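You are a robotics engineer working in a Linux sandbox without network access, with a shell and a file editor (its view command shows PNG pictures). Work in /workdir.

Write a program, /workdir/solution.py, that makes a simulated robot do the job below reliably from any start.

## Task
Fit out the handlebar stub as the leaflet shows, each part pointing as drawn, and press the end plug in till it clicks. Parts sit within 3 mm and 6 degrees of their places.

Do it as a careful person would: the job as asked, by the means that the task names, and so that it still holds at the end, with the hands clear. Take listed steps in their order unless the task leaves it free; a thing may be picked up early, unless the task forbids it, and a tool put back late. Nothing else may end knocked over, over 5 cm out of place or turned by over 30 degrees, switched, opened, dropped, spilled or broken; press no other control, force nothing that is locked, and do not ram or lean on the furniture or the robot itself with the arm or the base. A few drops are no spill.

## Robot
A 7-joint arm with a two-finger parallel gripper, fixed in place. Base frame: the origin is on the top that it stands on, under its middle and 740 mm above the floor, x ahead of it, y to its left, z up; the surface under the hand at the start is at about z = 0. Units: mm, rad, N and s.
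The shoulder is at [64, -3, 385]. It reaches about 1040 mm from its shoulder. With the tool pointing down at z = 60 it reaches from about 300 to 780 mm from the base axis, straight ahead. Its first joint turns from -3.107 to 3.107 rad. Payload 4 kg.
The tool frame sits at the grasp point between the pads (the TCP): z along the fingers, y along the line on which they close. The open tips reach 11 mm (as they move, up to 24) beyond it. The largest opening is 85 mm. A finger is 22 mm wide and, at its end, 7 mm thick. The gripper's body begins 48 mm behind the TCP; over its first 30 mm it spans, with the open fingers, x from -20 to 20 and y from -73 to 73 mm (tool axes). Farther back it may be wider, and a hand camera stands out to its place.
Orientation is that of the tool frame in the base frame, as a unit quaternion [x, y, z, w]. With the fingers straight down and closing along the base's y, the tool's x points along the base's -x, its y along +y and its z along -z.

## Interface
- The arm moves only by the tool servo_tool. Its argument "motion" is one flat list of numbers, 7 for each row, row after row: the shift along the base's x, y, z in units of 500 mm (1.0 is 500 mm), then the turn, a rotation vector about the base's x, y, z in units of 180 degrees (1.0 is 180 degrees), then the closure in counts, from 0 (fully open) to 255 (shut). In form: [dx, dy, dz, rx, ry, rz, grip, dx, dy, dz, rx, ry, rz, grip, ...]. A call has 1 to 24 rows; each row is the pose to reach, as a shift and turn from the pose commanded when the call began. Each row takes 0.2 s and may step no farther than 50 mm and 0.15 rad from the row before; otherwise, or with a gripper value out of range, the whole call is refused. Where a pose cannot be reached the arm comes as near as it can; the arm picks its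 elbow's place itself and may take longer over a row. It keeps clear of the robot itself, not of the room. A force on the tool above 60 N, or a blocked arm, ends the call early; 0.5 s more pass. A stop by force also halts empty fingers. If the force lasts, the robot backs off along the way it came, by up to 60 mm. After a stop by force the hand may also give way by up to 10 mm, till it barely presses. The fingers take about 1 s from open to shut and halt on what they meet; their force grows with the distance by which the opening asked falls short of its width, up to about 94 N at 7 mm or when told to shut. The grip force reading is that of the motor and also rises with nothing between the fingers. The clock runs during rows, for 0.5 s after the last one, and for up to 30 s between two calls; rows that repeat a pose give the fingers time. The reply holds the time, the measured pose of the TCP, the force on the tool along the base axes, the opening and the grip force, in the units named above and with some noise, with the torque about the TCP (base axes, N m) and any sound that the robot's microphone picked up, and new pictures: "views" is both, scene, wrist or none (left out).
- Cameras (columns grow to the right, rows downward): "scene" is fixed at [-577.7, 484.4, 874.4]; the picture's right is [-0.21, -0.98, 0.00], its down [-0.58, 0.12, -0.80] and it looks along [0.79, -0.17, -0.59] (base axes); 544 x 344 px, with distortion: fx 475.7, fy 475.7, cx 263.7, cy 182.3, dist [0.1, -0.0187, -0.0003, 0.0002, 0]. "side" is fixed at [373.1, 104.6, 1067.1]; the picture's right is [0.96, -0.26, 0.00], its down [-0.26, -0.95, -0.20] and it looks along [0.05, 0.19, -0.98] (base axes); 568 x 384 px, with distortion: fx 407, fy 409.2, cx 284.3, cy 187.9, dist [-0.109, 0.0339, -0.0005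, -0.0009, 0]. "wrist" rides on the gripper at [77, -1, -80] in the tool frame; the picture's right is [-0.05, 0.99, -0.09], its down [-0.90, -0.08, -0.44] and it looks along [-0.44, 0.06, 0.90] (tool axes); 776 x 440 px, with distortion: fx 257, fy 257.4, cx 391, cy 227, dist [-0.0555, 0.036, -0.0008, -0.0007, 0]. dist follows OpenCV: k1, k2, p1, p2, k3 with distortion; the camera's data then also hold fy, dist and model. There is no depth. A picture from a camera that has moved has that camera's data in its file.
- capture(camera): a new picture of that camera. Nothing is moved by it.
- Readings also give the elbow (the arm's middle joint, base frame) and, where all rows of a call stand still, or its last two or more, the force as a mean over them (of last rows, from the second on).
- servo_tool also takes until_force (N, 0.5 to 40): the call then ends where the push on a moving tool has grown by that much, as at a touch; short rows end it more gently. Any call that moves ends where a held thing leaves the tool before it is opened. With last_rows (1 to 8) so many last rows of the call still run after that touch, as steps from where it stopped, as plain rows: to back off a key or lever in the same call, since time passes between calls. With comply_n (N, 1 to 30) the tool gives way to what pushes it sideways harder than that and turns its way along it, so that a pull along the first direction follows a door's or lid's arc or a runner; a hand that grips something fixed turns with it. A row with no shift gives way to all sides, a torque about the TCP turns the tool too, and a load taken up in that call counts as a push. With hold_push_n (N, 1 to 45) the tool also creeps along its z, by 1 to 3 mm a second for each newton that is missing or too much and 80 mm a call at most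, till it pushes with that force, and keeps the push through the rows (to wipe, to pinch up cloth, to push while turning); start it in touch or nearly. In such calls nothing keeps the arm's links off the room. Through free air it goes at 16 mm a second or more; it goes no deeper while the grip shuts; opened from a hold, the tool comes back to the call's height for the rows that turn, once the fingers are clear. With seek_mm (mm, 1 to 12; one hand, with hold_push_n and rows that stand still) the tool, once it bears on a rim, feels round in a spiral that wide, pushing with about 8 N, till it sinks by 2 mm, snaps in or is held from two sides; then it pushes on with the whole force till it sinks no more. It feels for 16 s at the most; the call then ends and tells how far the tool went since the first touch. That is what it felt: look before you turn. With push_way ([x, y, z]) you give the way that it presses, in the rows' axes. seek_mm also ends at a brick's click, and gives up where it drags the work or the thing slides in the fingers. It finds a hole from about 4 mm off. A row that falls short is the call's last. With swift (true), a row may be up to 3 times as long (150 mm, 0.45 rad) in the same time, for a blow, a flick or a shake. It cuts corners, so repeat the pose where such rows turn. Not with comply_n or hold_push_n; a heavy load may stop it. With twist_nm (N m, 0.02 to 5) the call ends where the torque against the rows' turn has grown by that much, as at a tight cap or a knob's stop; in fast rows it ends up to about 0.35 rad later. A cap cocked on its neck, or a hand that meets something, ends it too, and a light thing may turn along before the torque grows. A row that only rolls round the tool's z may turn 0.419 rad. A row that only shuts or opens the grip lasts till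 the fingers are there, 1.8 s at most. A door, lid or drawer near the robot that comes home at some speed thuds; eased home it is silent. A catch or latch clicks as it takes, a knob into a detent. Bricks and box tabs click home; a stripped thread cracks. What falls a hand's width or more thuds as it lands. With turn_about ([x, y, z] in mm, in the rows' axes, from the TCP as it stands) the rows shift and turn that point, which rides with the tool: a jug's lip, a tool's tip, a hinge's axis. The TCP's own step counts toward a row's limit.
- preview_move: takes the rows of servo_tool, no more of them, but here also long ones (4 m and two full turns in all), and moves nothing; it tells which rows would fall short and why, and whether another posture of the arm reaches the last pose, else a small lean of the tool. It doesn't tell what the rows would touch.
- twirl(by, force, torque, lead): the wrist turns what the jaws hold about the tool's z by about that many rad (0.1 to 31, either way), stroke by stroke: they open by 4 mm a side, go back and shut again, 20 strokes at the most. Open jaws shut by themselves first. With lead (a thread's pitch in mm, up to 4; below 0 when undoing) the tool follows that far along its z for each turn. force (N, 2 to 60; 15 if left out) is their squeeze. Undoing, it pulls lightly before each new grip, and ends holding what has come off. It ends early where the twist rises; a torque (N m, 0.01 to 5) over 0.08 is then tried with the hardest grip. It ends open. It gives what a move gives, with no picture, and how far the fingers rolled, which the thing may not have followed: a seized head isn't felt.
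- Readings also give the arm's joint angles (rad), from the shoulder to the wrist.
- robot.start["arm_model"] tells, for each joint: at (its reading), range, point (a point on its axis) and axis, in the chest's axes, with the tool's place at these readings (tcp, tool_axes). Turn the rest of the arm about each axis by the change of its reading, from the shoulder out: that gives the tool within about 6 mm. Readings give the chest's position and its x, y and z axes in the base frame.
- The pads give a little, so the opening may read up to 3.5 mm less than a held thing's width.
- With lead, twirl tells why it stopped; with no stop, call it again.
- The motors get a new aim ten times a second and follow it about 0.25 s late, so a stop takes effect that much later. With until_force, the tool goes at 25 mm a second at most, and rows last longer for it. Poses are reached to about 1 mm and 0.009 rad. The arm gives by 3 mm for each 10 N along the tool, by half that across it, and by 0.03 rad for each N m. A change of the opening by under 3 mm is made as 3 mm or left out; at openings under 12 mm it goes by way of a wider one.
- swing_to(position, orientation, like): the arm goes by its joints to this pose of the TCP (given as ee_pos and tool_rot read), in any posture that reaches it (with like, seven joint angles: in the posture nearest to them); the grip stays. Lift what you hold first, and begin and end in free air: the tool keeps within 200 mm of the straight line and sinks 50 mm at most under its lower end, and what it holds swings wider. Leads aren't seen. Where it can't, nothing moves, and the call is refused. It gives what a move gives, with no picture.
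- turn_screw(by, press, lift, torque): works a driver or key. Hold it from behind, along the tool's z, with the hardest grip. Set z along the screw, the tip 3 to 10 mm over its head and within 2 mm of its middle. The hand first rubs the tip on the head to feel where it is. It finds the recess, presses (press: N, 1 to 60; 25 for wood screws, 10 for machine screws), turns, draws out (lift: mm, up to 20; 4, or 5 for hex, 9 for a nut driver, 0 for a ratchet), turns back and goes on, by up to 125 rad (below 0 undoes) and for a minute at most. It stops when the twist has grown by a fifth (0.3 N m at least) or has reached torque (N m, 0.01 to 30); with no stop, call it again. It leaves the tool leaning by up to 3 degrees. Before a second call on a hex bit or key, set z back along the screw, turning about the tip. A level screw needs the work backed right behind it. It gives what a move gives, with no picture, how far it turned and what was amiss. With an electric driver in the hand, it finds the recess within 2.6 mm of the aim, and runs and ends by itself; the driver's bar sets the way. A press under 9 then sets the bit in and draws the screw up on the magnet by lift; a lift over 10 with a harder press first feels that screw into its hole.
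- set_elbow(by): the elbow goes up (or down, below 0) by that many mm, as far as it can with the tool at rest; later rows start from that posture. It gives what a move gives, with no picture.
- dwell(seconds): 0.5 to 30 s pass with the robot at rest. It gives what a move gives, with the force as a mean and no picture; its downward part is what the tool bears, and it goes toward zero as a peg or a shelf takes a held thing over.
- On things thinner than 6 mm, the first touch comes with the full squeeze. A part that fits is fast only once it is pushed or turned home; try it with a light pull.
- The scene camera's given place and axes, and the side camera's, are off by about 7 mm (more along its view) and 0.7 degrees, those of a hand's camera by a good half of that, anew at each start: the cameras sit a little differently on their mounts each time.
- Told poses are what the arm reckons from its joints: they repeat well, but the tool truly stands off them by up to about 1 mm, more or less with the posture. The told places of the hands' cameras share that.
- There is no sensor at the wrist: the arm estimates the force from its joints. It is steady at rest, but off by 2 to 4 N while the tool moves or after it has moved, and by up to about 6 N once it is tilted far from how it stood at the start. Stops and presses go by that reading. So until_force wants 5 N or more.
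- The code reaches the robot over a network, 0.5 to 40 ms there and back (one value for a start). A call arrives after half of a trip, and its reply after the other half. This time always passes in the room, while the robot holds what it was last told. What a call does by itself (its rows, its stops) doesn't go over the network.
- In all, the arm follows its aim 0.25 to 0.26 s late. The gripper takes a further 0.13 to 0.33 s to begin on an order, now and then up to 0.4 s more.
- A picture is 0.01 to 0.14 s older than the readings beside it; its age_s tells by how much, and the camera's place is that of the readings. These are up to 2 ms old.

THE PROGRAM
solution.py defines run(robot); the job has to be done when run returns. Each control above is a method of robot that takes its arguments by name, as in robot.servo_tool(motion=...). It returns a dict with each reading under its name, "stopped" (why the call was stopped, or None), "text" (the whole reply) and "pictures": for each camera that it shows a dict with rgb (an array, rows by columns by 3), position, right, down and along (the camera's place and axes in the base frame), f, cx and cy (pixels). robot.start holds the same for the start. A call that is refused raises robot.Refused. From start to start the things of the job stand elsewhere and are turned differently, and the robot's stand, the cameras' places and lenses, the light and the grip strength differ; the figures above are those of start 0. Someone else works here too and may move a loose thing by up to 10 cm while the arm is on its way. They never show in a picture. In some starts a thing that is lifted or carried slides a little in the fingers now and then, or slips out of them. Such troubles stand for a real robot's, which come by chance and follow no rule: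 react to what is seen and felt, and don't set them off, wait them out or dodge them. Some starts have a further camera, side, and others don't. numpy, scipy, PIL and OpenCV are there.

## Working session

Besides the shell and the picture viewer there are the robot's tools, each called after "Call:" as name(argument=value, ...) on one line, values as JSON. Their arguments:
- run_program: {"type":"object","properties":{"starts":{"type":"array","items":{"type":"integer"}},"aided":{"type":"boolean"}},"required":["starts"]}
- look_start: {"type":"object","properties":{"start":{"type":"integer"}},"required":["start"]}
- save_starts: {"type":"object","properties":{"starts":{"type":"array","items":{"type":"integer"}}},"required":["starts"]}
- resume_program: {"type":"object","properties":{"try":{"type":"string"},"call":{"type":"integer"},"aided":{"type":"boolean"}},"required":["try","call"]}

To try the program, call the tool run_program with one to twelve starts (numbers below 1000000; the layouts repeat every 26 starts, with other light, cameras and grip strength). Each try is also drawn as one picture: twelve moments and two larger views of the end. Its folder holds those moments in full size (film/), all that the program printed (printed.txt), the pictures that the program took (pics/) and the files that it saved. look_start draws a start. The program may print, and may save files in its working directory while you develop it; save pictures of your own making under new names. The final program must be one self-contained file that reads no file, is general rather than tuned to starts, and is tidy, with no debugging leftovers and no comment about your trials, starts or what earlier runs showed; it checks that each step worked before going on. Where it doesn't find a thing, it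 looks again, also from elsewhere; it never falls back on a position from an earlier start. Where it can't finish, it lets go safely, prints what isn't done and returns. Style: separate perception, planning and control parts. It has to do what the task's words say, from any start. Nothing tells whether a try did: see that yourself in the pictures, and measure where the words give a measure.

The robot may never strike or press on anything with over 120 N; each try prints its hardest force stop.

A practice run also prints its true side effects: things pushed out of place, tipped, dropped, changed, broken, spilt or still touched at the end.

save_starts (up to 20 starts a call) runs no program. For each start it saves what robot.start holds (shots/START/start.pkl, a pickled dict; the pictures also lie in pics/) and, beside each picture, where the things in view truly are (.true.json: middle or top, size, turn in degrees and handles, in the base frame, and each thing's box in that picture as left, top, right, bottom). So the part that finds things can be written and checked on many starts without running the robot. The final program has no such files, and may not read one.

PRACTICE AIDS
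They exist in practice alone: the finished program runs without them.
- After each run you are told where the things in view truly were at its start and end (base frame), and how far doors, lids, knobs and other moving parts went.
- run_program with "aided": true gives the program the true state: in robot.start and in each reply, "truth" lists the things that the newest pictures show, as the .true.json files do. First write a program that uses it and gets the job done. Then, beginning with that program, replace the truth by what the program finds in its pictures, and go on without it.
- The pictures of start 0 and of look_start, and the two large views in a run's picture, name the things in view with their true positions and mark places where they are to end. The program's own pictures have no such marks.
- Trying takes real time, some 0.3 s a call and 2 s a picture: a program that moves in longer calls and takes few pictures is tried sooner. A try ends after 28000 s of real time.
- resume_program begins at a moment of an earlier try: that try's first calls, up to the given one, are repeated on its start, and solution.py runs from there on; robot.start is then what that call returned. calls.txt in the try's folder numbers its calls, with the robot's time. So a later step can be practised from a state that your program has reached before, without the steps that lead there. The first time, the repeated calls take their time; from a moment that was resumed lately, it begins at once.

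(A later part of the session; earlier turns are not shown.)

```bash
cd /workdir; cat src/a_geometry*; cat src/z_debug*
```

```text
"""Fits out the handlebar stub: shifter, brake lever, bell, lock ring, grip,
lock ring, bar end and end plug, each pointing as the leaflet draws it.

Sections: geometry, models, perception, planning, control, the job.
Lengths are in mm and angles in rad, in the robot's base frame.
"""
from copy import copy
from dataclasses import dataclass, replace
from enum import Enum
from functools import cached_property, lru_cache
from itertools import cycle

import cv2
import numpy as np
from scipy import ndimage
from scipy.spatial.transform import Rotation

# =============================================================================
# Geometry
# =============================================================================

X, Y, Z = np.eye(3)
DEG = np.pi / 180


def unit(v):
    v = np.asarray(v, float)
    return v / np.maximum(np.linalg.norm(v, axis=-1, keepdims=True), 1e-12)


def wrap(angle):
    return (angle + np.pi) % (2 * np.pi) - np.pi


def turn(vector):
    """Rotation matrix of a rotation vector."""
    return cv2.Rodrigues(np.asarray(vector, float))[0]


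def turn_vector(matrix):
    return Rotation.from_matrix(matrix).as_rotvec()


def turn_onto(a, b):
    """The shortest rotation that takes direction a to direction b."""
    axis = np.cross(a, b)
    angle = np.arctan2(np.linalg.norm(axis), np.dot(a, b))
    if np.linalg.norm(axis) < 1e-9:
        axis = np.cross(a, X if abs(a[0]) < 0.7 else Y)
    return turn(unit(axis) * angle)


def angle_between(a, b):
    return np.arccos(np.clip(unit(a) @ unit(b), -1, 1))


def bearing(v):
    return np.arctan2(v[1], v[0])


def heading(angle):
    return np.array([np.cos(angle), np.sin(angle), 0.0])


def lattice(*axes):
    """All combinations of the given coordinates, as an array of points."""
    return np.stack(np.meshgrid(*axes, indexing="ij"), -1)


class Pose:
    """A rigid placement: rotation R and position p."""

    def __init__(self, R=None, p=(0, 0, 0)):
        self.R = np.eye(3) if R is None else np.asarray(R, float)
        self.p = np.asarray(p, float)

    def __matmul__(self, other):
        return Pose(self.R @ other.R, self.R @ other.p + self.p)

    def __call__(self, points):
        return np.asarray(points) @ self.R.T + self.p

    def local(self, points):
        return (np.asarray(points) - self.p) @ self.R

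    def inverse(self):
        return Pose(self.R.T, -self.p @ self.R)

    def shifted(self, by):
        return Pose(self.R, self.p + by)

    def turned(self, rotation, about):
        return Pose(rotation @ self.R, rotation @ (self.p - about) + about)

    def gap(self, other):
        """Shift and rotation vector that lead from this pose to the other."""
        return other.p - self.p, turn_vector(other.R @ self.R.T)

    def distance(self, other, lever):
        """How far apart the poses are, with a turn counted at the end of a lever."""
        return np.linalg.norm(self.gap(other), axis=1) @ (1, lever)

    def toward(self, other, share):
        shift, spin = self.gap(other)
        return Pose(turn(spin * share) @ self.R, self.p + shift * share)


class SkewPose(Pose):
    """A placement that also squashes."""

    def local(self, points):
        return (np.asarray(points) - self.p) @ np.linalg.inv(self.R).T


def slab_span(start, step, low, high):
    """Range of t in which start + t * step lies between low and high."""
    step = np.where(np.abs(step) < 1e-9, 1e-9, step)
    a, b = (low - start) / step, (high - start) / step
    return np.minimum(a, b), np.maximum(a, b)


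def ball_span(start, step, radius):
    """Range of t in which start + t * step lies within radius of the origin."""
    a = np.maximum((step * step).sum(-1), 1e-12)
    middle = -(start * step).sum(-1) / a
    square = middle ** 2 - ((start * start).sum(-1) - radius ** 2) / a
    half = np.sqrt(np.maximum(square, 0))
    return middle - half, middle + half


def ball_round(points):
    centre = (points.min(0) + points.max(0)) / 2
    return centre, np.linalg.norm(points - centre, axis=1).max()


def passes_near(points, eye, centre, radius):
    """Whether the line from the eye through each point comes so near to the centre."""
    rays, aim = points - eye, centre - eye
    return (rays @ aim) ** 2 > (aim @ aim - radius ** 2) * np.einsum("ij,ij->i", rays, rays)


def line_samples(a, b, pitch):
    """Points along a line, each with the line's direction."""
    a, b = np.asarray(a, float), np.asarray(b, float)
    count = max(1, round(np.linalg.norm(b - a) / pitch))
    shares = (np.arange(count)[:, None] + 0.5) / count
    return np.hstack([a + shares * (b - a), np.tile(unit(b - a), (count, 1))])


def circle_samples(radius, height, pitch):
    """Points of a circle round z, each with the circle's direction there."""
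    angles = np.linspace(0, 2 * np.pi, max(8, round(2 * np.pi * radius / pitch)), False)
    c, s, zero = np.cos(angles), np.sin(angles), 0 * angles
    return np.stack([radius * c, radius * s, zero + height, -s, c, zero], 1)


def corner_distance(excess):
    """Signed distance from a solid, given the excess over each of its bounds."""
    outside = np.sqrt(sum(np.maximum(e, 0) ** 2 for e in excess))
    return outside + np.minimum(np.maximum.reduce(excess), 0)


class Solid:
    """A simple solid. The kinds below work in the solid's own frame."""

    frame = Pose()

    def distance(self, points):
        return self.own_distance(self.frame.local(points))

    def hides(self, points, eye, swell):
        """Whether the solid, swollen by so much, lies between each point and the eye."""
        centre, radius = self.ball
        hidden = passes_near(points, eye, centre, radius + 2 * abs(swell))
        if hidden.any():
            start = self.frame.local(points[hidden])
            spans = self.own_spans(start, self.frame.local(eye) - start, swell)
            hidden[hidden] = np.any([np.maximum(a, 0) < np.minimum(b, 1) for a, b in spans], 0)
        return hidden

    def edges(self, eye, pitch):
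        """Points and directions of the edges and the outline, seen from the eye."""
        samples = np.vstack(self.own_edges(self.frame.local(eye), pitch))
        return self.frame(samples[:, :3]), samples[:, 3:] @ self.frame.R.T

    def waists(self, up):
        """The centres, directions and widths at which it can be pinched from above."""
        return []

    def face_spots(self, middle, up):
        """The middle of a flat face and, on a tall one, a spot near its upper edge."""
        rise = ((self.corners - middle) @ up).max() - 3
        return [middle] + [middle + rise * up] * bool(rise > 8)

    @cached_property
    def corners(self):
        """Points whose convex hull is that of the solid."""
        return self.frame(self.own_corners())

    @cached_property
    def ball(self):
        return ball_round(self.corners)


class Box(Solid):
    def __init__(self, colour, xs, ys, zs, frame=Pose()):
        bounds = np.array([xs, ys, zs], float)
        self.colour = colour
        self.half = np.abs(bounds[:, 1] - bounds[:, 0]) / 2
        self.frame = frame @ Pose(p=bounds.mean(1))

    def own_corners(self):
        return lattice(*[(-h, h) for h in self.half]).reshape(-1, 3)

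    def own_distance(self, q):
        return corner_distance([np.abs(q[..., i]) - self.half[i] for i in range(3)])

    def own_spans(self, start, step, swell):
        a, b = slab_span(start, step, -self.half - swell, self.half + swell)
        return [(a.max(-1), b.min(-1))]

    def own_edges(self, eye, pitch):
        return [self.wire_frame(pitch)]

    def waists(self, up):
        return [(centre, across, 2 * half) for across, half in zip(self.frame.R.T, self.half)
                for centre in self.face_spots(self.frame.p, up)]

    @lru_cache(256)
    def wire_frame(self, pitch):
        c = self.own_corners()
        return np.vstack([line_samples(c[i], c[i | bit], pitch)
                          for i in range(8) for bit in (1, 2, 4) if not i & bit])


class Rod(Solid):
    """A cylinder from a to b, hollow if it has a bore. Rims are its sharp ends."""

    def __init__(self, colour, a, b, radius, bore=0.0, rims=(0, 1)):
        along = np.subtract(b, a, dtype=float)
        self.colour, self.radius, self.bore, self.rims = colour, radius, bore, rims
        self.length = np.linalg.norm(along)
        self.frame = Pose(turn_onto(Z, unit(along)), a)

    def own_corners(self):
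        return np.vstack([circle_samples(self.radius, z, self.radius * np.pi / 12)
                          for z in (0, self.length)])[:, :3]

    def own_distance(self, q):
        r = np.hypot(q[..., 0], q[..., 1])
        across = np.maximum(r - self.radius, self.bore - r) if self.bore else r - self.radius
        return corner_distance([across, np.abs(q[..., 2] - self.length / 2) - self.length / 2])

    def own_spans(self, start, step, swell):
        a, b = slab_span(start[:, 2], step[:, 2], -swell, self.length + swell)
        c, d = ball_span(start[:, :2], step[:, :2], self.radius + swell)
        a, b = np.maximum(a, c), np.minimum(b, d)
        if not self.bore:
            return [(a, b)]
        c, d = ball_span(start[:, :2], step[:, :2], self.bore - swell)
        return [(a, np.minimum(b, c)), (np.maximum(a, d), b)]

    def own_edges(self, eye, pitch):
        found = [circle_samples(r, end * self.length, pitch)
                 for end in self.rims for r in (self.radius, self.bore) if r]
        spread = np.arccos(self.radius / max(np.hypot(eye[0], eye[1]), self.radius))
        for side in (-spread, spread):
            foot = self.radius * heading(bearing(eye) + side)
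            found.append(line_samples(foot, foot + self.length * Z, pitch))
        return found

    def waists(self, up):
        middle, axis = self.frame(self.length / 2 * Z), self.frame.R[:, 2]
        sides = ([unit(np.cross(axis, up))] if abs(axis @ up) < 0.98
                 else [self.frame.R @ heading(k * np.pi / 4) for k in range(4)])
        return ([(middle, across, 2 * self.radius) for across in sides]
                + [(centre, axis, self.length) for centre in self.face_spots(middle, up)])


class Dome(Solid):
    """Half of a ball that caps a rod at a, stretched so that it ends at b."""

    def __init__(self, colour, a, b, radius):
        along = np.subtract(b, a, dtype=float)
        self.colour, self.radius = colour, radius
        self.axes = np.array([radius, radius, np.linalg.norm(along)])
        self.frame = Pose(turn_onto(Z, unit(along)), a)

    def own_corners(self):
        return np.vstack([circle_samples(np.cos(a), np.sin(a), np.pi / 12)
                          for a in np.linspace(0, 1.5, 7)])[:, :3] * self.axes

    def own_distance(self, q):
        round_side = (np.linalg.norm(q / self.axes, axis=-1) - 1) * self.axes.min()
        return np.maximum(round_side, -q[..., 2])

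    def own_spans(self, start, step, swell):
        a, b = slab_span(start[:, 2], step[:, 2], -swell, self.axes[2] + swell)
        c, d = ball_span(start / self.axes, step / self.axes, 1 + swell / self.radius)
        return [(np.maximum(a, c), np.minimum(b, d))]

    def own_edges(self, eye, pitch):
        eye = eye / self.axes
        near = min(1 / np.linalg.norm(eye), 0.99)
        limb = circle_samples(np.sqrt(1 - near ** 2), near, pitch / self.radius)
        limb = (limb.reshape(-1, 3) @ turn_onto(Z, unit(eye)).T * self.axes).reshape(-1, 6)
        return [limb[limb[:, 2] > 0]]


class Shape:
    """A union of solids, with the outlines of any marks printed on it."""

    def __init__(self, *solids, marks=()):
        self.solids, self.marks = solids, marks

    def flattened(self, across, share):
        """The shape as it looks when it is squashed to a share of its width."""
        squash = np.eye(3) + (share - 1) * np.outer(across, across)
        solids = [copy(solid) for solid in self.solids]
        for solid in solids:
            solid.frame = SkewPose(squash @ solid.frame.R, solid.frame.p)
        return Shape(*solids)

    def distance(self, points):
        return np.minimum.reduce([s.distance(points) for s in self.solids])

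    def hides(self, points, eye, swell):
        return np.any([s.hides(points, eye, swell) for s in self.solids], 0)

    def edges(self, eye, pitch):
        """The edges that the shape itself leaves in sight of the eye."""
        found = [s.edges(eye, pitch) for s in self.solids]
        for mark in self.marks:
            found += [np.hsplit(line_samples(a, b, pitch), 2)
                      for a, b in zip(mark, mark[1:] + mark[:1])]
        points, directions = (np.vstack(column) for column in zip(*found))
        seen = ~self.hides(points, eye, -0.25)
        return points[seen], directions[seen]

    @cached_property
    def corners(self):
        return np.vstack([s.corners for s in self.solids])

    def grid(self, pitch, margin):
        low, high = self.corners.min(0) - margin, self.corners.max(0) + margin
        counts = np.ceil((high - low) / pitch).astype(int) + 1
        return lattice(*map(np.linspace, low, high, counts))

    @cached_property
    def distance_table(self):
        points = self.grid(np.prod(np.ptp(self.corners, axis=0) + 60) ** (1 / 3) / 50, 30)
        return points[0, 0, 0].copy(), points[-1, -1, -1].copy(), np.float32(self.distance(points))

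    def gap(self, points):
        """The distance of the nearest of many points, as far as it is under 30 mm."""
        low, high, table = self.distance_table
        points = points[np.all((points > low) & (points < high), 1)]
        index = (points - low) / (high - low) * (np.array(table.shape) - 1)
        return ndimage.map_coordinates(table, index.T, order=1).min(initial=30)

    @cached_property
    def filling(self):
        """Evenly spread points inside."""
        points = self.grid(1.5, -0.75)
        return points[self.distance(points) < 0]

    @cached_property
    def middle(self):
        return self.filling.mean(0)

    def standing_height(self, up):
        """How high the middle is when the shape touches a top with this direction up."""
        return ((self.middle - self.corners) @ up).max()

    @lru_cache(4096)
    def settled(self, *up):
        """The direction that points up once the shape has toppled from this one."""
        arms = self.skin(2).mean(0) - self.corners
        for step in np.geomspace(0.04, 0.002, 400):
            up = unit(up - step * unit(arms[np.argmax(arms @ up)]))
        return up

    def normals(self, points):
        return unit(np.stack([self.distance(points + 0.05 * e) - self.distance(points - 0.05 * e)
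                              for e in (X, Y, Z)], 1))

    @lru_cache(256)
    def skin(self, pitch):
        """Points on the surface, about a pitch apart."""
        points = self.grid(pitch, pitch / 4)
        depth = self.distance(points)
        shell = (depth > -0.3 * pitch) & (depth < 0.7 * pitch)
        return points[shell] - depth[shell, None] * self.normals(points[shell])

    @cached_property
    def paint(self):
        """For each colour, points and normals of the surface that has it."""
        points = np.random.default_rng(0).permutation(self.skin(3.5))
        nearest = np.argmin([s.distance(points) for s in self.solids], 0)
        colours = np.array([self.solids[i].colour for i in nearest], object)
        for mark in np.float32(self.marks):
            colours[[abs(z - mark[0, 2]) < 1 and cv2.pointPolygonTest(mark[:, :2].copy(), (x, y), False) > 0
                     for x, y, z in points]] = "white"
        return {c: (points[colours == c], self.normals(points[colours == c]))
                for c in sorted(set(colours))}


@dataclass(frozen=True, eq=False)
class Body:
    """A shape at a place and in a size."""

    shape: Shape
    pose: Pose
    scale: float = 1.0

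    def at(self, pose):
        return replace(self, pose=pose)

    def point(self, own):
        return self.pose(np.asarray(own) * self.scale)

    def own(self, points):
        return self.pose.local(points) / self.scale

    def distance(self, points):
        return self.shape.distance(self.own(points)) * self.scale

    def hides(self, points, eye):
        return self.shape.hides(self.own(points), self.own(eye), 0.8)

    def distance_moved(self, other):
        return np.linalg.norm(self.corners - other.corners, axis=1).max()

    @cached_property
    def skin(self):
        return self.point(self.shape.skin(4 if np.ptp(self.shape.corners) < 300 else 12))

    @property
    def middle(self):
        return self.point(self.shape.middle)

    @property
    def corners(self):
        return self.point(self.shape.corners)

    @property
    def bottom(self):
        return self.corners[:, 2].min()

    @property
    def axis(self):
        return self.pose.R[:, 2]


# ---- dev only ----
import pickle as _pk, time as _tm, traceback as _tb
_LOG=[]; _REC=[]
_LIVE=[]
def _log(*a):
    _LOG.append(' '.join(str(x) for x in a))
    if _LIVE: _LIVE[0].write(_LOG[-1]+'\n'); _LIVE[0].flush()
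def _r(x,n=1): return np.round(np.asarray(x,float),n).tolist()
class _Proxy:
    def __init__(s,robot):
        s._r=robot; s.Refused=robot.Refused; s.start=robot.start; _REC.append(('start',{},s._strip(robot.start))); s.n=0
    def _strip(s,r):
        r=dict(r); r['pictures']={k:dict(p,rgb=cv2.imencode('.png',np.ascontiguousarray(p['rgb']),[cv2.IMWRITE_PNG_COMPRESSION,1])[1]) for k,p in r.get('pictures',{}).items()}; return r
    def __getattr__(s,name):
        def f(**k):
            try: r=getattr(s._r,name)(**k)
            except s.Refused as e: _REC.append((name,k,str(e))); _log('      REFUSED',name,e); raise
            s.n+=1
            _REC.append((name,k,s._strip(r)))
            o={a:b for a,b in k.items() if a not in('motion','views','position','orientation','like','push_way')}
            m=k.get('motion'); st=r['stopped']
            _log(f"      #{s.n} {r['time_s']:.0f}s {name[:5]}",(f"{len(m)//7}r {_r(np.array(m[-7:-4])*500)}" if m else ''),*o.values(),'->',_r(r['ee_pos']),'F',_r(r['wrist_force'],0),'w',r['grip_width'],r['grip_force'],'PIC' if r.get('pictures') else '',r.get('heard',''),('touch' if 'as much as was asked' in st else st) if st else '','SHORT' if 'reach' in r['text'] else '',r.get('the tool went since the first touch',''))
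            return r
        return f
def _wrap(cls,name,before=None,after=None):
    g=getattr(cls,name)
    def f(self,*a,**k):
        c=before(self,*a,**k) if before else None
        t=_tm.process_time(); r=g(self,*a,**k)
        if after: after(self,r,c,_tm.process_time()-t,*a,**k)
        return r
    setattr(cls,name,f)
def _b(b): return None if b is None else f"{_r(b.pose.p)} yaw {bearing(b.pose.R[:,0])/DEG:.1f} up {_r(b.pose.R[2],2)}"
def _acc(a):
    g=a.grasp; f=g.family; R=a.poses[0].R
    d=((f[0].centre,)+f[1:]) if f and isinstance(f[0],Pinch) else f"{_r(g.tool((0,0,14)),0)} w{g.width:.0f} lean {np.arccos(min(1,-R[2,2]))/DEG*np.sign(-R[2,0]):.0f}"
    return f"[{d} open {a.opening:.0f} n{len(a.poses)} c{a.cost:.2f} at {_r(a.body.pose.p,0)} tilt {np.arccos(np.clip(a.body.axis[2],-1,1))/DEG:.0f}]"
def _err(part,b):
    T=[t for t in next((r[2]['truth'] for r in _REC[::-1] if not isinstance(r[2],str) and r[2].get('truth')),[]) if t['name'].endswith(part.kind.name)]
    if not T or b is None: return ''
    c=(b.corners.min(0)+b.corners.max(0))/2; t=min(T,key=lambda t:np.linalg.norm(t['centre']-c))
    return f" | err {_r(c-t['centre'])} yaw {0 if part.kind.round else wrap(bearing(b.pose.R[:,0])-t['yaw']*DEG)/DEG:.1f} tilt {np.arccos(np.clip(b.axis[2],-1,1))/DEG:.0f}/{t.get('tilt')}"
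def _sh(self,r,b0,t,part,views,play,frame=None,**k):
    known=self.bodies(part); b=part.body; d,s=b0.pose.gap(b.pose); R=frame.R if frame else np.eye(3)
    _log('    follow',{PUSHED:"pushed",STANDING:'top',LYING:'lying',IN_HAND:'hand',BY_WALL:'hand',ON_STUB:'stub'}[play],part.kind.name,'' if r else 'LOST','d',_r(d@R),'rot',_r(s@R/DEG),f'sup {support(b0,views,known):.2f}>{support(b,views,known):.2f}',
         f"off {b.pose.p[2]-self.seat(part).pose.p[2]:.1f} {self.yaw_on_stub(b)/DEG:.1f} merit {self.search_for(part,views,False).merit(b):.2f}" if play is ON_STUB else '',_err(part,b))
def _mv(s,r,c,t,p): _log('PLAN',*((r.part.kind.name,{'MOUNT':'stub','STRAIGHTEN':'stub'}.get(r.purpose.name,r.purpose.name),_acc(r.picking),_acc(r.placing)) if r else ['NONE']),f'{t:.1f}s')
_wrap(Scene,'follow',lambda s,p,*a,**k:p.body,_sh)
_wrap(Scene,'tube_offset',None,lambda s,r,c,t,*a:_log('    tube',_r(r,2)))
_wrap(Scene,'forget',lambda s,p:_log('    forget',p.kind.name))
_wrap(Scene,'locate',None,lambda s,r,c,t,p,v,*a:_log('    locate',p.kind.name,_b(r),r and round(s.search_for(p,v).merit(r),2),f'{t:.1f}s',_err(p,r)))
_wrap(Scene,'locate_on_stub',None,lambda s,r,c,t,p,v,*a:_log('    locate on stub',p.kind.name,_b(r),f'{t:.1f}s',_err(p,r)))
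_wrap(Scene,'__init__',None,lambda s,r,c,t,st,v:_log('scene',_b(s.stub),round(s.stub.scale,3),'top',_r(s.tube_top[2]),'mount',_r(v[0].mount.error[:3]),f'{t:.0f}s'))
_wrap(Planner,'next_move',None,_mv)
_wrap(Planner,'straightening',lambda s,p:_log('STRAIGHTEN',p.kind.name),_mv)
_wrap(Job,'line_up',None,lambda s,r,c,t,*a:_log('    rim',_r(r),'end',_r(s.way.poses[0].p)))
_wrap(Planner,'low_route',None,lambda s,r,c,t,*a:_log('    route',r and (len(r),[round(p.p[2]) for p in r[::max(1,len(r)//8)]+r[-1:]]),f'{t:.1f}s'))
_wrap(Job,'set_down',lambda s,w:_log('    set_down',w and _acc(w)))
_print=print
def print(*a): _log('!!',*a)
_run=run
def run(robot):
    import resource
    _LIVE.append(open('log.txt','w'))
    try: _run(_Proxy(robot))
    except Exception: print(_tb.format_exc()[-900:])
    finally: _log('MB',resource.getrusage(0).ru_maxrss//1000,'cpu',round(_tm.process_time())); _pk.dump(_REC,open('rec.pkl','wb'))
```

```bash
cd /workdir; sed -n 310,378p src/h_plan*; cat dev/t65.py; cat dev/t66.py; cat dev/ed.py; cat dev/sm.py; cat dev/lg.sh
```

```text
    def way_up(self, tool, body, straight, aside):
        """Poses from the tool's up to the swing level, or None if some are out of reach."""
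        poses = [tool] + ([tool.shifted(aside + 50 * Z)] if aside.any() else [])
        rise = self.swing_level - min(body.bottom, tool.p[2] - 22)
        high = tool.shifted(aside + rise * Z)
        if not self.kinematics.reaches(high):
            poses.append(tool.shifted(aside + straight * Z))
        poses.append(self.kinematics.drawn_in(high))
        return poses if all(map(self.kinematics.reaches, poses)) else None

    def arm_strain(self, poses, joints=None):
        """The most strain on the way through the poses; over 1 if the forearm nears the stub."""
        strain = 0
        for pose in poses:
            joints = self.kinematics.posture(pose, joints)
            forearm = Rod("white", *self.kinematics.forward(joints)[1][[3, 5]], 75)
            strain = max(strain, self.kinematics.strain(joints),
                         2 * (forearm.distance(self.scene.tube_top) < 0))
        return strain

    def over_relief(self, poses, opening):
        """Whether the hand stays above the top and what isn't modelled on it."""
        for shape, distance in self.hand.pieces(round(opening)):
            if poses[0](shape.corners)[:, 2].min() < self.scene.level + distance - 0.5:
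                return False
            for pose in poses:
                points = pose(shape.skin(10))
                if (points[:, 2] < self.heights[self.scene.relief.index(points)]).any():
                    return False
        return True

    def clearance(self, poses, opening, body, carried=None):
        """The spare room between a body and the hand, with what it carries, on its way."""
        shifts = np.vstack([np.linspace(a.p, b.p, 2 + int(np.linalg.norm(b.p - a.p) / 7))
                            for a, b in zip(poses, poses[1:])]) - poses[0].p
        pieces = [(Body(shape, poses[0]), d) for shape, d in self.hand.pieces(round(opening))]
        room = 20.0
        for piece, distance in pieces + ([(carried, None)] if carried else []):
            corners = piece.corners
            low, high = corners.min(0) + shifts.min(0) - 25, corners.max(0) + shifts.max(0) + 25
            points = body.skin[np.all((body.skin > low) & (body.skin < high), 1)]
            if len(points):
                if piece is carried:
                    distance = min(0, piece.shape.gap(piece.own(points)) - 4)
                passing = shifts[shifts[:, 2] <= points[:, 2].max() - low[2]]
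                swept = piece.own((points - passing[:, None]).reshape(-1, 3))
                room = min(room, piece.shape.gap(swept) * piece.scale - distance)
        return room

    def access(self, part, body, grasp, on_stub=False, aslant=False):
        """The best way to a part's body in a grasp, or None. A leaning hand comes from
        above if it can or is to go along the tube, else along its fingers; aslant, it
        prefers that."""
        tool = body.pose @ grasp.tool
        if not self.kinematics.reaches(tool) or any(tool.distance(p, 100) < 40 for p in self.shunned):
            return None
        straight = self.scene.tube_top[2] + 30 - body.bottom if on_stub else 60
        asides = [0 * Z]
        if tool.R[2, 2] > -0.97 and (aslant or not on_stub):
            asides.append(-50 * heading(bearing(tool.R[:, 2])))
        for aside in asides[::-1] if aslant else asides:
            poses = self.way_up(tool, body, straight, aside)
            strain = self.arm_strain(Pose(tool.R, p) for p in np.linspace(poses[-1].p, tool.p, 4)) if poses else 2
            if strain <= 1 and (grasp.by_wall or self.clearance([tool, tool], grasp.width + 4, body) > -0.5):
                found = None
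                for spare in (9,) if on_stub or grasp.by_wall else (18, 9):
                    option = Access(body, grasp, grasp.width + spare, poses,
                                    strain + 0.3 * aside.any() + 0.2 * (spare < 18), [])
"""across holds of the grip: width, force, seconds held, creep (truth), outcome"""
import glob,pickle,sys,numpy as np,re
from scipy.spatial.transform import Rotation as Ro
for d in sorted(glob.glob('/workdir/runs/0[4-9]*')):
    try: L=open(d+'/log.txt').read().split('\n')
    except: continue
    out=[]; cur=None; kind=None
    for l in L:
        l=l.strip(); m=re.match(r'PLAN (.*?) (stub|SHIFT|DRAG)',l)
        if m: kind,purpose=m[1],m[2]
        m=re.match(r'#(\d+) (\d+)s .*-> (\[.*?\]).* w ([\d.]+) ([\d.]+)',l)
        if m and kind=='rubber grip':
            t,w,f=int(m[2]),float(m[4]),float(m[5])
            if f>1.1 and 9<w<36 and not cur: cur=dict(t=t,w=w,f=[f],p=purpose)
            elif cur and f>0.4 and w<36: cur['f'].append(f); cur['w']=w
            elif cur:
                if cur['p']!='DRAG': out.append(f"{cur['p'][0]} w{cur['w']:.0f} {np.median(cur['f']):.1f}N {t-cur['t']}s{' SLIP' if 'left the tool' in l or w<cur['w']+2 else ''}")
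                cur=None
    if out: print(d[-12:].replace('start',''),' | '.join(out))
"""servo stretches between swings in which the elbow swivels"""
from rp import *
M=module('/workdir/dev/sol.py'); rows=[]
for d in sorted(glob.glob('/workdir/runs/0[5-9]*')):
    try: rec=[r for r in pickle.load(open(d+'/rec.pkl','rb')) if not isinstance(r[2],str)]
    except: continue
    if 'arm_model' not in rec[0][2]: continue
    K=M.Kinematics(rec[0][2]); n=1
    while n<len(rec):
        big=lambda r:r[0]=='servo_tool' and np.linalg.norm(r[1]['motion'][-4:-1])*np.pi>0.05 and 'until_force' not in r[1]
        if not big(rec[n]): n+=1; continue
        a=n; j=np.array(rec[n-1][2]['joint angles']); jm=K.posture(K.forward(j)[0],j); J=[jm]; real=[j]
        while n<len(rec) and big(rec[n]):
            T=K.forward(np.array(rec[n-1][2]['joint angles']))[0]
            for m in np.reshape(rec[n][1]['motion'],(-1,7)):
                J.append(K.posture(M.Pose(M.turn(m[3:6]*np.pi)@T.R,T.p+m[:3]*500),J[-1]))
            real.append(np.array(rec[n][2]['joint angles'])); n+=1
        J=np.array(J); real=np.array(real); el=min(K.forward(q)[1][3][2]-K.forward(K.posture(K.forward(q)[0]))[1][3][2] for q in real)
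        rows.append((d[-11:].replace('start',''),a,np.abs(real[:,2]).max().round(2),round(el),np.abs(J[:,5]).min().round(2),np.ptp(J[:,4]).round(2),J[0,4:].round(1).tolist(),J[-1,4:].round(1).tolist(),real[-1,4:].round(1).tolist()))
pickle.dump(rows,open('/tmp/routes.pkl','wb'))
print(len(rows))
for r in sorted(rows,key=lambda r:-r[2])[:22]: print(*r)
print('fine ones with large j5 travel')
for r in sorted([r for r in rows if r[2]<0.6 and r[5]>1.2],key=lambda r:r[4])[:14]: print(*r)
def sub(f,a,b):
    f='/workdir/src/'+f.removesuffix('.py')+'.py'; s=open(f).read(); assert s.count(a)==1,(f,a,s.count(a)); open(f,'w').write(s.replace(a,b))
def between(f,a,b,new):
    f='/workdir/src/'+f.removesuffix('.py')+'.py'; s=open(f).read(); assert s.count(a)==1,(f,a,s.count(a)); i=s.index(a); j=s.index(b,i+1) if b else len(s); open(f,'w').write(s[:i]+new+s[j:])
"""sm.py run... : one-paragraph summary per try"""
import sys,re,glob,os
for r in sys.argv[1:]:
  for d in (sorted(glob.glob(f'/workdir/runs/*_start{r}'))[-1:] if r.isdigit() else sorted(glob.glob(f'/workdir/runs/{r}*'),key=lambda d:int(d.split('start')[1]))):
    out=[]; last={}
    for l in open(d+'/log.txt'):
        l=l.strip()
        if l.startswith('PLAN'):
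            m=re.match(r'PLAN (?:\w+ )?(\w+) (stub|SHIFT|DRAG) \[(?:\(\(.*?\), (-?\d+))?',l); out.append((m[1]+{'SHIFT':'>','DRAG':' DRAG ','stub':':'}[m[2]]+(m[3] or 'tip')) if m else 'NOPLAN')
        elif l.startswith('!!'): out.append('!'+' '.join(l[3:].split(': ')[-1].split()[:3]).replace('it ',''))
        elif l.startswith('MB'): out.append(l)
        elif l.startswith('STRAI'): out.append('STRAIGHTEN')
        elif 'REFUSED' in l: out.append('REF')
        elif l.startswith('locate') and 'None' in l: out.append('none')
        elif l.startswith('#'):
            for k in('thud','snap'):
                if k in l: out.append(k)
            if re.search(r'3r \[0.0, 0.0, 0.0\] \d+ 4 ',l.replace('-0.0','0.0')): out.append('seek')
        elif l.startswith('follow stub'):
            m=re.search(r'stub (?:\w+ )?(\w+) +(LOST)? d.*off (\S+) (\S+) merit (\S+)(.*yaw (\S+))?',l); last[m[1]]=f"{m[3]}/{m[4]}"+(f"({m[7]})" if m[7] and m[7]!='0.0' else '')+f"/{m[5]}"+(m[2] or '')
    print(os.path.basename(d),', '.join(out[:60]),'|',' '.join(f'{k} {v}' for k,v in last.items()))
#!/bin/bash
# lg.sh start : compact log of the newest run on that start
d=$(ls -d /workdir/runs/*_start$1 2>/dev/null | tail -1); [ -d /workdir/runs/$1 ] && d=/workdir/runs/$1
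sed 's/  */ /g; s/\.0\([],]\)/\1/g; s/, /,/g' $d/log.txt
```

```bash
cd /workdir; cat src/f_scene*; cat src/b_models* | sed -n 1,240p
```

```text
# =============================================================================
# Perception: the scene
# =============================================================================

ALL_DIRECTIONS = [np.sqrt(1 - z * z) * heading(2.4 * i) + z * Z
                  for i, z in enumerate(np.linspace(-0.97, 0.97, 36))]


def find_stub(views, near):
    """The stub as the hand's camera shows it round a place, or None."""
    calibrate_on_fingers(views)
    found = []
    for foot in [near, *spot_stub_feet(views)[:4]]:
        if np.linalg.norm(foot - near) < 350 and any(v.shows(foot[None])[0] for v in views):
            search = Search(STUB, 1.0, views, Palette(views, foot))
            for guess in search.guesses([foot], 0, [np.eye(3)], 2):
                stub = refine(guess, views, (10, 10, 5, 0, 0, 0.2), (5, 3, 2, 1.5))
                found.append((search.merit(stub), stub))
    merit, stub = max(found, key=lambda result: result[0], default=(0, None))
    return stub if merit > 0.25 else None


@dataclass(eq=False)
class Part:
    """One of the leaflet's parts. It has no body while its place isn't known. Tried
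    are the grasps in which it has been let go in order to stand it up. Misfits count
    the failures that call for another kind of grasp. It was missed at the places where
    the hand has gone for it in vain."""

    kind: Kind
    body: Body = None
    tried: tuple = ()
    misfits: int = 0
    missed_at: tuple = ()

    @property
    def upright(self):
        return self.kind.stands(self.body.pose)


@dataclass(frozen=True)
class Play:
    """How far a part may be off along and round three axes, as a rule and after a jolt,
    and the blurs with which it is fitted as a rule."""

    usual: tuple
    jolt: tuple
    blurs: tuple = (3, 2, 1.2, 0.8)


STANDING = Play((1.5, 1.5, 0.3, 0, 0, 2 * DEG), (10, 10, 0, 0, 0, 0.2))
LYING = Play((1.5, 1.5, 0.4, DEG, DEG, 2 * DEG), (10, 10, 0, 0, 0, 0.2))
IN_HAND = Play((0.1,) * 3 + (0.1 * DEG,) * 3, (7, 0, 7, 0.15, 0.15, 0.15), (1.2, 0.8))
PUSHED = replace(IN_HAND, jolt=(0, 0, 7, 0.05, 0.15, 0))
BY_WALL = Play((1.5, 0.5, 1.5) + (1.5 * DEG,) * 3, IN_HAND.jolt)
ON_STUB = Play((0.2, 0.2, 0.15, 0.3 * DEG, 0.3 * DEG, 6 * DEG), (0, 0, 12, 0, 0, 0.25),
               (3, 3, 2, 2, 1.2, 0.8))


class Scene:
    """The stub, the parts and the room round them. The stack holds the fitted parts."""

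    def __init__(self, stub, views):
        calibrate_on_fingers(views)
        self.palette = Palette(views, stub.pose.p)
        search = Search(STUB, 1.0, views[::2], self.palette)
        guesses = search.guesses([stub.middle], 0, [np.eye(3)], 1)
        self.stub, = calibrate(guesses or [stub], views, (5, 3, 2, 1.5, 1))
        self.relief = Relief(self.stub.pose.p)
        self.parts, self.stack = [Part(kind) for kind in LEAFLET_ORDER], []
        self.lost_at, self.clutter = [], np.zeros_like(self.relief.nearby)
        self.find_missing(views)
        found = [p for p in self.loose if p.body.axis[2] > 0.999]
        self.stub, *bodies = calibrate([self.stub] + [p.body for p in found], views, (1.5, 1, 0.7))
        for part, body in zip(found, bodies):
            part.body = body

    @property
    def level(self):
        return self.stub.pose.p[2]

    @property
    def tube_top(self):
        return self.stub.point(TUBE_TOP * Z)

    @property
    def missing(self):
        return [part for part in self.parts if part.body is None]

    @property
    def loose(self):
        return [part for part in self.parts if part.body and part not in self.stack]

    @property
    def due(self):
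        """The parts that may go on next."""
        return [part for part in self.parts
                if part not in self.stack and part.kind is LEAFLET_ORDER[len(self.stack)]]

    def bodies(self, but=None):
        return [self.stub] + [p.body for p in self.parts if p.body and p is not but]

    def seat(self, part):
        """The part's body as the leaflet draws it."""
        step = (self.stack.index(part) if part in self.stack
                else LEAFLET_ORDER.index(part.kind, len(self.stack)))
        below = sum(kind.height for kind in LEAFLET_ORDER[:step])
        height = TUBE_TOP if part.kind is PLUG else COLLAR_TOP + below
        return Body(part.kind.shape, Pose(self.stub.pose.R, self.stub.point(height * Z)),
                    self.stub.scale)

    def overhung_by(self, part):
        """The loose parts that the hand could hardly get at once this one is fitted."""
        outline = self.seat(part).skin
        return [other for other in self.loose if other.kind is not part.kind
                and np.hypot(*(outline - other.body.middle).T[:2]).min() < 30]

    def off_tube(self, body):
        """How far the tube's end is from the line of a part's bore."""
        return np.hypot(*body.pose.local(self.tube_top)[:2])

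    def on_tube(self, part):
        return self.off_tube(part.body) < 6 and part.body.bottom < self.tube_top[2] - part.kind.lead

    def yaw_on_stub(self, body):
        return bearing(body.pose.R[:, 0] @ self.stub.pose.R)

    def is_down(self, part):
        """Whether a fitted part rests on the one below. A plug need only stand straight."""
        if part.kind is PLUG:
            return part.kind.tilt(part.body.axis) < 10 * DEG
        return part.body.pose.p[2] < self.seat(part).pose.p[2] + 4

    def sits_well(self, part, share):
        """Whether a fitted part is down and points right within a share of its tolerance."""
        return self.is_down(part) and (
            part.kind.round or abs(self.yaw_on_stub(part.body)) < share * part.kind.tolerance * DEG)

    def search_for(self, part, views, alone=True):
        return Search(part.kind.shape, self.stub.scale, views, self.palette, self.bodies(part), alone)

    def sight(self, part, body, views):
        """How many times over the views show a body of the part."""
        return sum(view.shows(body.skin, self.bodies(part)).mean() for view in views)

    def locate(self, part, views):
        """The part's body on the top, or None. It is looked for upright, then fallen, then
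        leaning on something; the less likely a pose is, the more merit it has to show."""
        search, allowed = self.search_for(part, views), self.relief.top & ~self.clutter
        seeds, best, score = search.seeds(self.relief.places + 8 * Z, allowed, 6), None, 0
        for ups, count, leeway, doubt, enough in (
                ([Z], 1 if part.kind.round else 4, (5, 5, 0, 0, 0, 0.2), 0, 1),
                (part.kind.fallen, 7, (5, 5, 0.3, 0.05, 0.05, 0.2), 0.05, 0.42),
                (ALL_DIRECTIONS, 16, (5, 5, 2, 0.2, 0.2, 0.2), 0.09, 0.33)):
            rests = [turn_onto(unit(up), Z) for up in ups]
            for guess in search.guesses(seeds[:1 + 24 // len(ups)], self.level, rests, count, 3):
                body = refine(guess, views, leeway, (4, 2.5, 1.5, 1), search.known)
                misses = sum(np.linalg.norm(body.middle - place) < 25 for place in part.missed_at)
                merit = search.merit(body) - doubt - 0.06 * misses
                if (merit > score and allowed[self.relief.index(body.middle)]
                        and self.sight(part, body, views) > 1.4):
                    best, score = body, merit
            if score > enough:
                return best
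        return None

    def locate_on_stub(self, part, views):
        """The body of the part that went on last, or None. It may be at any height and
        turn, or hang cocked on the tube's end."""
        search, seat = self.search_for(part, views, alone=False), self.seat(part)
        turns = [seat.pose.R @ turn(Z * yaw) for yaw in ([0] if part.kind.round else ALL_YAWS)]
        level = [Pose(rotation, seat.pose.p + rise * Z) for rotation in turns
                 for rise in np.arange(0, self.tube_top[2] - seat.bottom + 1, 8)]
        on_end = Pose(p=(seat.pose.p[2] - seat.bottom) * Z)
        cocked = [Pose(turn(heading(side) * tilt * DEG) @ rotation, self.tube_top - 4 * Z) @ on_end
                  for rotation in turns for side in ALL_YAWS[::2] for tilt in (12, 28, 44)]
        bodies = []
        for poses, leeway in ((level, (0.2, 0.2, 1, 0.005, 0.005, 0.2)), (cocked, (1, 1, 1, 0.1, 0.1, 0.2))):
            bodies += [refine(guess, views, leeway, (4, 2.5, 1.5, 1), search.known, guess.pose)
                       for guess in sorted(map(seat.at, poses), key=search.colour_share)[-4:]]
        return search.best(bodies, 0.33)

    def find_missing(self, views):
        """Looks for the parts that are missing, and for those that seem to have moved."""
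        for view in views:
            self.relief.carve(view, self.palette)
        moved = [part for part in self.loose if self.sight(part, part.body, views) > 1.5
                 and support(part.body, views, self.bodies(part)) < 0.35]
        plainest_last = BAR_END, RING, GRIP, SHIFTER, BELL, PLUG, LEVER
        for part in sorted(self.missing + moved, key=lambda p: plainest_last.index(p.kind)):
            part.body = self.locate(part, views) or part.body
        if not self.missing:
            self.clutter = np.isfinite(self.relief.heights(self.bodies()))

    def forget(self, part):
        self.lost_at.append(np.append(part.body.middle[:2], self.level))
        part.body = None

    def watch(self, view):
        """Forgets the loose parts in whose place the view shows the bare top."""
        for part in self.loose:
            inside, others = part.body.point(part.kind.shape.filling[::7]), self.bodies(part)
            seen = view.shows(inside, others)
            bare = sample(self.palette.read(view)[1], view.project(inside[seen]))
            if seen.mean() > 0.5 and bare.mean() > 0.6 and support(part.body, [view], others) < 0.3:
                self.forget(part)

    def follow(self, part, views, play, frame=None, earlier=()):
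        """Fits a part anew, also to the earlier views unless it has had a jolt since.
        Tells whether the views bear it out, as far as they show it."""
        others = self.bodies(part)
        frame = frame or Pose(p=part.body.pose.p if part in self.stack else part.body.middle)
        if self.sight(part, part.body, views) < 0.25:
            return True
        body = refine(part.body, [*earlier, *views], play.usual, play.blurs, others, frame)
        nudges = [0 * np.array(play.jolt)] + [sign * n for n in np.diag(play.jolt) if n.any() for sign in (-1, 1)]
        starts = [frame @ Pose(turn(n[3:]), n[:3]) @ frame.inverse() @ part.body.pose for n in nudges]
        bodies = [body] + [refine(body.at(start), views, np.maximum(np.divide(play.jolt, 4.5), play.usual),
                                  (8, 5, 3, 2, 1.2, 0.8), others, frame) for start in starts]
        shares = list(map(self.search_for(part, views, alone=False).colour_share, bodies))
        bodies = [b for b, share in zip(bodies, shares) if share > shares[0] - 0.25]
        supports = [support(b, views, others) - 0.15 * (b is not body) for b in bodies]
        if max(supports) < 0.27:
            return False
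        body = bodies[np.argmax(supports)]
        unspun = Pose(turn_onto(part.body.axis, body.axis) @ part.body.pose.R, body.pose.p)
        part.body = body.at(unspun) if part.kind.round else body
        return True

    def check_stack(self, views):
        """Fits the parts on the stub anew. Forgets the last one if it isn't there."""
        last = self.stack[-1]
        for part in self.stack[:-1]:
            if not part.kind.round:
                self.follow(part, views, ON_STUB)
        self.follow(last, views, ON_STUB)
        body = (self.search_for(last, views, alone=False).best([last.body], 0.25)
                or self.locate_on_stub(last, views))
        if body:
            last.body = body
        else:
            self.forget(self.stack.pop())

    def tube_offset(self, view):
        """How far the tube's end seems to stand off its place from the arm's posture."""
        end = replace(self.stub, shape=TUBE_END)
        seen = refine(end, [view], (0.3, 0.3, 0.12, 0, 0, 0), (2.5, 1.5, 1), self.bodies()[1:])
        return seen.pose.p - end.pose.p


# =============================================================================
# Models of the parts, the stub and the hand
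# =============================================================================

BORE = 11.45
TUBE_RADIUS = 11.1
TUBE_TOP = 206.5
COLLAR_TOP = 22.0

# Logarithms of red over green and blue over green against white paper, and of the
# brightness against the top: the usual values, then their spreads.
COLOURS = {
    "teal": ((-0.15, 0.0, -0.3), (0.07, 0.08, 0.35)),
    "steel": ((0.02, 0.0, 0.0), (0.07, 0.1, 0.6)),
    "grey": ((-0.01, 0.02, -0.27), (0.05, 0.08, 0.3)),
    "white": ((-0.01, -0.01, 0.35), (0.05, 0.07, 0.25)),
    "black": ((0.06, -0.04, -1.3), (0.12, 0.18, 0.45)),
    "yellow": ((0.13, -0.85, 0.12), (0.1, 0.3, 0.3)),
    "brass": ((0.26, -0.75, -0.3), (0.13, 0.3, 0.45)),
    "orange": ((0.52, -0.6, -0.1), (0.18, 0.35, 0.4)),
    "blue": ((-0.25, 0.68, -0.2), (0.25, 0.26, 0.5)),
}


def sleeve(colour, radius, height):
    """A bored round body, as its chamfered edges show it."""
    return Rod(colour, (0, 0, 0.4), (0, 0, height - 0.4), radius, BORE)


def mark(height, *corners):
    return [(x, y, height) for x, y in corners]


STUB = Shape(
    Box("teal", (-44.8, 44.8), (-34.8, 34.8), (0.3, 7.5)),
    Rod("teal", (0, 0, 7.5), (0, 0, COLLAR_TOP - 0.5), 17),
    Rod("steel", (0, 0, COLLAR_TOP), (0, 0, 186), TUBE_RADIUS, rims=(0,)),
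    Rod("steel", (0, 0, 185), (0, 0, TUBE_TOP), TUBE_RADIUS, 8.9, rims=(1,)),
    marks=[mark(8, (21.6, -5.1), (31, -5.1), (31, -12.3), (44.5, 0), (31, 12.3),
                (31, 5.1), (21.6, 5.1))])
TUBE_END = Shape(Rod("steel", (0, 0, 170), (0, 0, TUBE_TOP), TUBE_RADIUS, 8.9, rims=(1,)))


@dataclass(frozen=True)
class Pinch:
    """A place for the pads on an upright part. Their lowest corner goes a depth below
    the centre. Yaws are the sides on which the hand's camera may be, and lean is the
    best lean toward that side (degrees). Spots tell where on the pads the centre may
    lie, from -1 at one edge to 1 at the other."""

    centre: tuple
    width: float
    depth: float
    yaws: tuple = tuple(range(0, 360, 15))
    lean: float = 0
    cost: float = 0.0
    spots: tuple = (0,)


def awkward_pinch(width, height):
    """On the bored body from any side, if only with the edges of the pads."""
    return Pinch((0, 0, height / 2), width, height / 2 - 1.5, tuple(range(0, 360, 10)),
                 cost=2.5, spots=(0, -0.8, 0.8))


@dataclass(frozen=True, eq=False)
class Kind:
    """A kind of part. Its frame has z along the bore and, once it is fitted as the
    leaflet draws it, x along the arrow on the stub's foot. A round one is the same at
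    any turn about z, a reversible one when turned over about x. Fallen lists the
    directions that may point up when it lies on another face. Spans are the centres,
    directions and widths of the pinches that then suit it best. The tolerance is the
    angle (degrees) by which it may point wrong, its middle within 3 mm. Slides are
    the heights over its seat at which it may be let go, with their costs. Lead is how
    far it has to be on the tube to stay there, and push the force that this may take."""

    name: str
    height: float
    shape: Shape
    pinches: tuple
    fallen: tuple
    spans: tuple = ()
    round: bool = False
    reversible: bool = False
    soft: bool = False
    tolerance: float = 6
    slides: tuple = ((0, 0), (5, 0.6), (12, 1.2), (25, 2))
    lead: float = 3.5
    push: float = 9

    def tilt(self, up):
        """How far from upright it is with this direction up."""
        return np.arccos(np.clip(abs(up[2]) if self.reversible else up[2], -1, 1))

    def stands(self, pose):
        return self.tilt(pose.R[2]) < 4 * DEG

    def reversal(self, scale):
        return Pose(turn(X * np.pi), self.height * scale * Z)


BLADE = [(50.1, 0, 14.5), (45.2, 0, 35.4), (46.1, 0, 60.1), (53.1, 0, 90.6), (60.1, 0, 102.6)]

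SHIFTER = Kind(
    "gear shifter", 14,
    Shape(sleeve("grey", 15.6, 14),
          Box("grey", (-48.6, -14.6), (-15.1, 15.1), (0.8, 13.5)),
          Box("yellow", (-71.4, -48.6), (-11.7, -5.2), (2.9, 13.1)),
          marks=[mark(14, (-44.4, -6.1), (-22, -6.1), (-22, 6.1), (-44.4, 6.1))]),
    pinches=(Pinch((-34, 0, 7), 31, 5.5, (180,)), Pinch((-30, 0, 7), 31, 5.5, (0,)),
             Pinch((0, 0, 7), 31.2, 5.5, (-15, 0, 15), cost=0.5), awkward_pinch(31.2, 14),
             Pinch((-42, 0, 7), 31, 5.5, (180,), cost=0.8, spots=(0, -0.6, 0.6)),
             Pinch((-16.5, 0, 7), 64.4, 5.5, (90, 270), cost=1.5, spots=(-0.7, 0.7))),
    fallen=(-Z, Y, -Y))
LEVER = Kind(
    "brake lever", 16,
    Shape(sleeve("steel", 15.7, 16),
          Box("steel", (-22.7, -15), (-5.6, 5.6), (2.4, 13.4)),
          Box("steel", (15, 58), (-6.4, 6.4), (0.8, 15.2)),
          *[Rod("black", a, b, 5, rims=()) for a, b in zip(BLADE[:3], BLADE[1:4])],
          Rod("black", BLADE[3], BLADE[4], 5, rims=(1,))),
    pinches=(Pinch((53, 0, 90), 10, 12, (180,), lean=-10),
             Pinch((53, 0, 90), 10, 12, (0,), cost=0.8), awkward_pinch(31.4, 16)),
    fallen=((-0.16, 1, 0), (-0.16, -1, 0), (-1, 0, 0.07)))
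BELL = Kind(
    "bell", 12,
    Shape(sleeve("black", 15, 12),
          Box("black", (-5.8, 5.8), (-22.1, -14), (0.6, 4)),
          Box("black", (-5.8, 5.8), (-22.1, -19), (4, 25.4)),
          Rod("brass", (0, -22.1, 21.4), (0, -27.8, 21.4), 17.6, rims=(0,)),
          Dome("brass", (0, -27.3, 21.4), (0, -40.8, 21.4), 17.6)),
    pinches=(Pinch((0, 0, 6), 30, 4.5, (75, 105, 45, 135)),
             Pinch((0, 0, 6), 30, 4.5, (90, 60, 120), cost=0.2),
             Pinch((0, -25, 21.4), 35.2, 10, (90, 270), cost=0.8), awkward_pinch(30, 12)),
    fallen=(Y, (0, 0.41, 0.91), (0, -0.59, -0.81), (1, -0.1, 0.1), (-1, -0.1, 0.1)),
    spans=(((0, -12.9, 15.5), Y, 56),))
RING = Kind(
    "lock ring", 10, Shape(sleeve("orange", 16, 10)),
    pinches=(Pinch((0, 0, 5), 32, 3.5),), fallen=(X,), round=True, reversible=True,
    slides=((0, 0), (15, 0.4), (30, 0.75), (45, 1.1)))
GRIP = Kind(
    "rubber grip", 96, Shape(sleeve("black", 15.5, 96)),
    pinches=(Pinch((0, 0, 82), 31, 13),), fallen=(X,), round=True, reversible=True, soft=True,
    slides=((0, 0), (5, 0.1), (15, 0.4), (30, 1), (44, 1.1), (48, 1.4)))
BAR_END = Kind(
    "bar end", 24,
    Shape(sleeve("blue", 16.5, 24),
          Box("blue", (-23, -15.5), (-5.7, 5.7), (6.2, 17.8)),
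          Rod("blue", (13, 0, 12), (114.1, 0, 12), 11.1, rims=(1,))),
    pinches=(Pinch((0, 0, 12), 33, 9, (165, 195)),
             Pinch((0, 0, 12), 33, 9, (-15, 15), cost=0.3),
             Pinch((40, 0, 12), 22.2, 9, (0, 180), cost=0.6),
             Pinch((80, 0, 12), 22.2, 9, (0, 180), cost=3.5), awkward_pinch(33, 24)),
    fallen=((-0.05, 1, 0),), spans=(((0, 13.5, 12), Z, 24), ((0, -13.5, 12), Z, 24)),
    reversible=True, tolerance=3.7)
PLUG = Kind(
    "end plug", 9,
    Shape(Rod("white", (0, 0, 0.3), (0, 0, 7.8), 14),
          Rod("white", (0, 0, -14), (0, 0, 0.3), 8.3, rims=(0,))),
    pinches=(Pinch((0, 0, 4), 28, 5),), fallen=(-Z, (0.93, 0, 0.37), X), round=True,
    slides=((4, 0),), lead=5, push=18)

LEAFLET_ORDER = (SHIFTER, LEVER, BELL, RING, GRIP, RING, BAR_END, PLUG)

MAST = np.array([-70, 115])
ROBOT_STAND = Body(Shape(Box("black", (-130, 135), (-145, 230), (0, 115)),
                         Rod("black", (*MAST, 100), (*MAST, 700), 90),
                         Rod("white", (60, 0, 100), (60, 0, 440), 75)), Pose())

OPENINGS, COUNTS = (0, 13.1, 31.9, 52.1, 69.5, 85.2), (255, 215, 160, 100, 50, 0)
PAD_WIDTH, PAD_LENGTH = 22, 37.5
PAD_MIDDLE = Pose(p=14 * Z)
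OPEN_PAD_EDGES = np.vstack([
    line_samples(*np.multiply(line, (1, side, 1)), pitch) for side in (-1, 1) for *line, pitch in [
        ((-11, 42.6, -22), (-11, 42.6, 6), 1), ((-6, 42.6, 11), (6, 42.6, 11), 1),
        ((9.6, 44, 9.6), (9.6, 48.5, 9.6), 0.3), ((11, 44, -26.5), (11, 49, -26.5), 0.5),
        ((9, 42.6, -26.5), (-9, 42.6, -26.5), 2)]])


def finger_reach(opening):
    """How far the finger tips stand beyond the TCP: they swing on links."""
    return 24 - 57.15 + np.sqrt(57.15 ** 2 - (opening / 2 - 6.2) ** 2)


def link(a, b, width, thickness):
    """A bar of a finger's linkage between two (y, z) places of the tool frame."""
    a, b = np.array([0, *a]), np.array([0, *b])
    slant = turn(X * np.arctan2(a[1] - b[1], b[2] - a[2]))
    return Box("black", (-width / 2, width / 2), (-thickness / 2, thickness / 2),
               (-4, np.linalg.norm(b - a) + 4), Pose(slant, a))


def finger_solids(opening):
    tip, y = finger_reach(opening), opening / 2
    knee = np.interp(opening, (13, 85), (56, 63)), np.interp(opening, (13, 85), (-63, -84))
    solids = []
    for side in (-1, 1):
        solids += [
            Box("black", (-11, 11), (side * y, side * (y + 7)), (tip - PAD_LENGTH, tip)),
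            Box("black", (-7.5, 7.5), (side * (y + 6), side * (y + 13)), (tip - 42, tip - 4.5)),
            link((side * (y + 7.5), tip - 45), (side * (y + 24), tip - 48), 27, 13),
            link((side * (y + 7), tip - 45), (side * 12.7, -76), 37, 12),
            link((side * (y + 25), tip - 48), (side * knee[0], knee[1]), 39, 12),
            link((side * 30, -84), (side * knee[0], knee[1]), 20, 20)]
    return solids


PALM = (Box("black", (-16, 16), (-24, 24), (-70, -48)),
        Box("black", (-18, 18), (-42, 42), (-100, -66)),
        Rod("black", (0, 0, -97), (0, 0, -250), 39))


def hand_in_sight(tool, opening):
    """What the hand's camera sees of the hand."""
    return Body(Shape(*finger_solids(opening), *PALM), tool)


class Hand:
    """The gripper with its camera, whose pose is given, in the tool frame."""

    def __init__(self, camera):
        self.wrist = Shape(*PALM,
                           Rod("white", (0, 0, -245), (0, 0, -350), 52),
                           Box("black", (-55, -33), (-18, 18), (-116, -79)),
                           Box("white", (30, 77), (-47, 47), (-162, -136)),
                           Box("black", (-13, 13), (-13, 13), (-27, -1), camera),
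                           Rod("black", (35, 0, -117), camera((0, 0, -18)), 7))

    @lru_cache(64)
    def pieces(self, opening):
        """Pads, links and wrist, each with the distance that it keeps from things."""
        fingers = finger_solids(opening)
        pads = fingers[0], fingers[len(fingers) // 2]
        return ((Shape(*pads), 1), (Shape(*[s for s in fingers if s not in pads]), 3),
                (self.wrist, 6))
```

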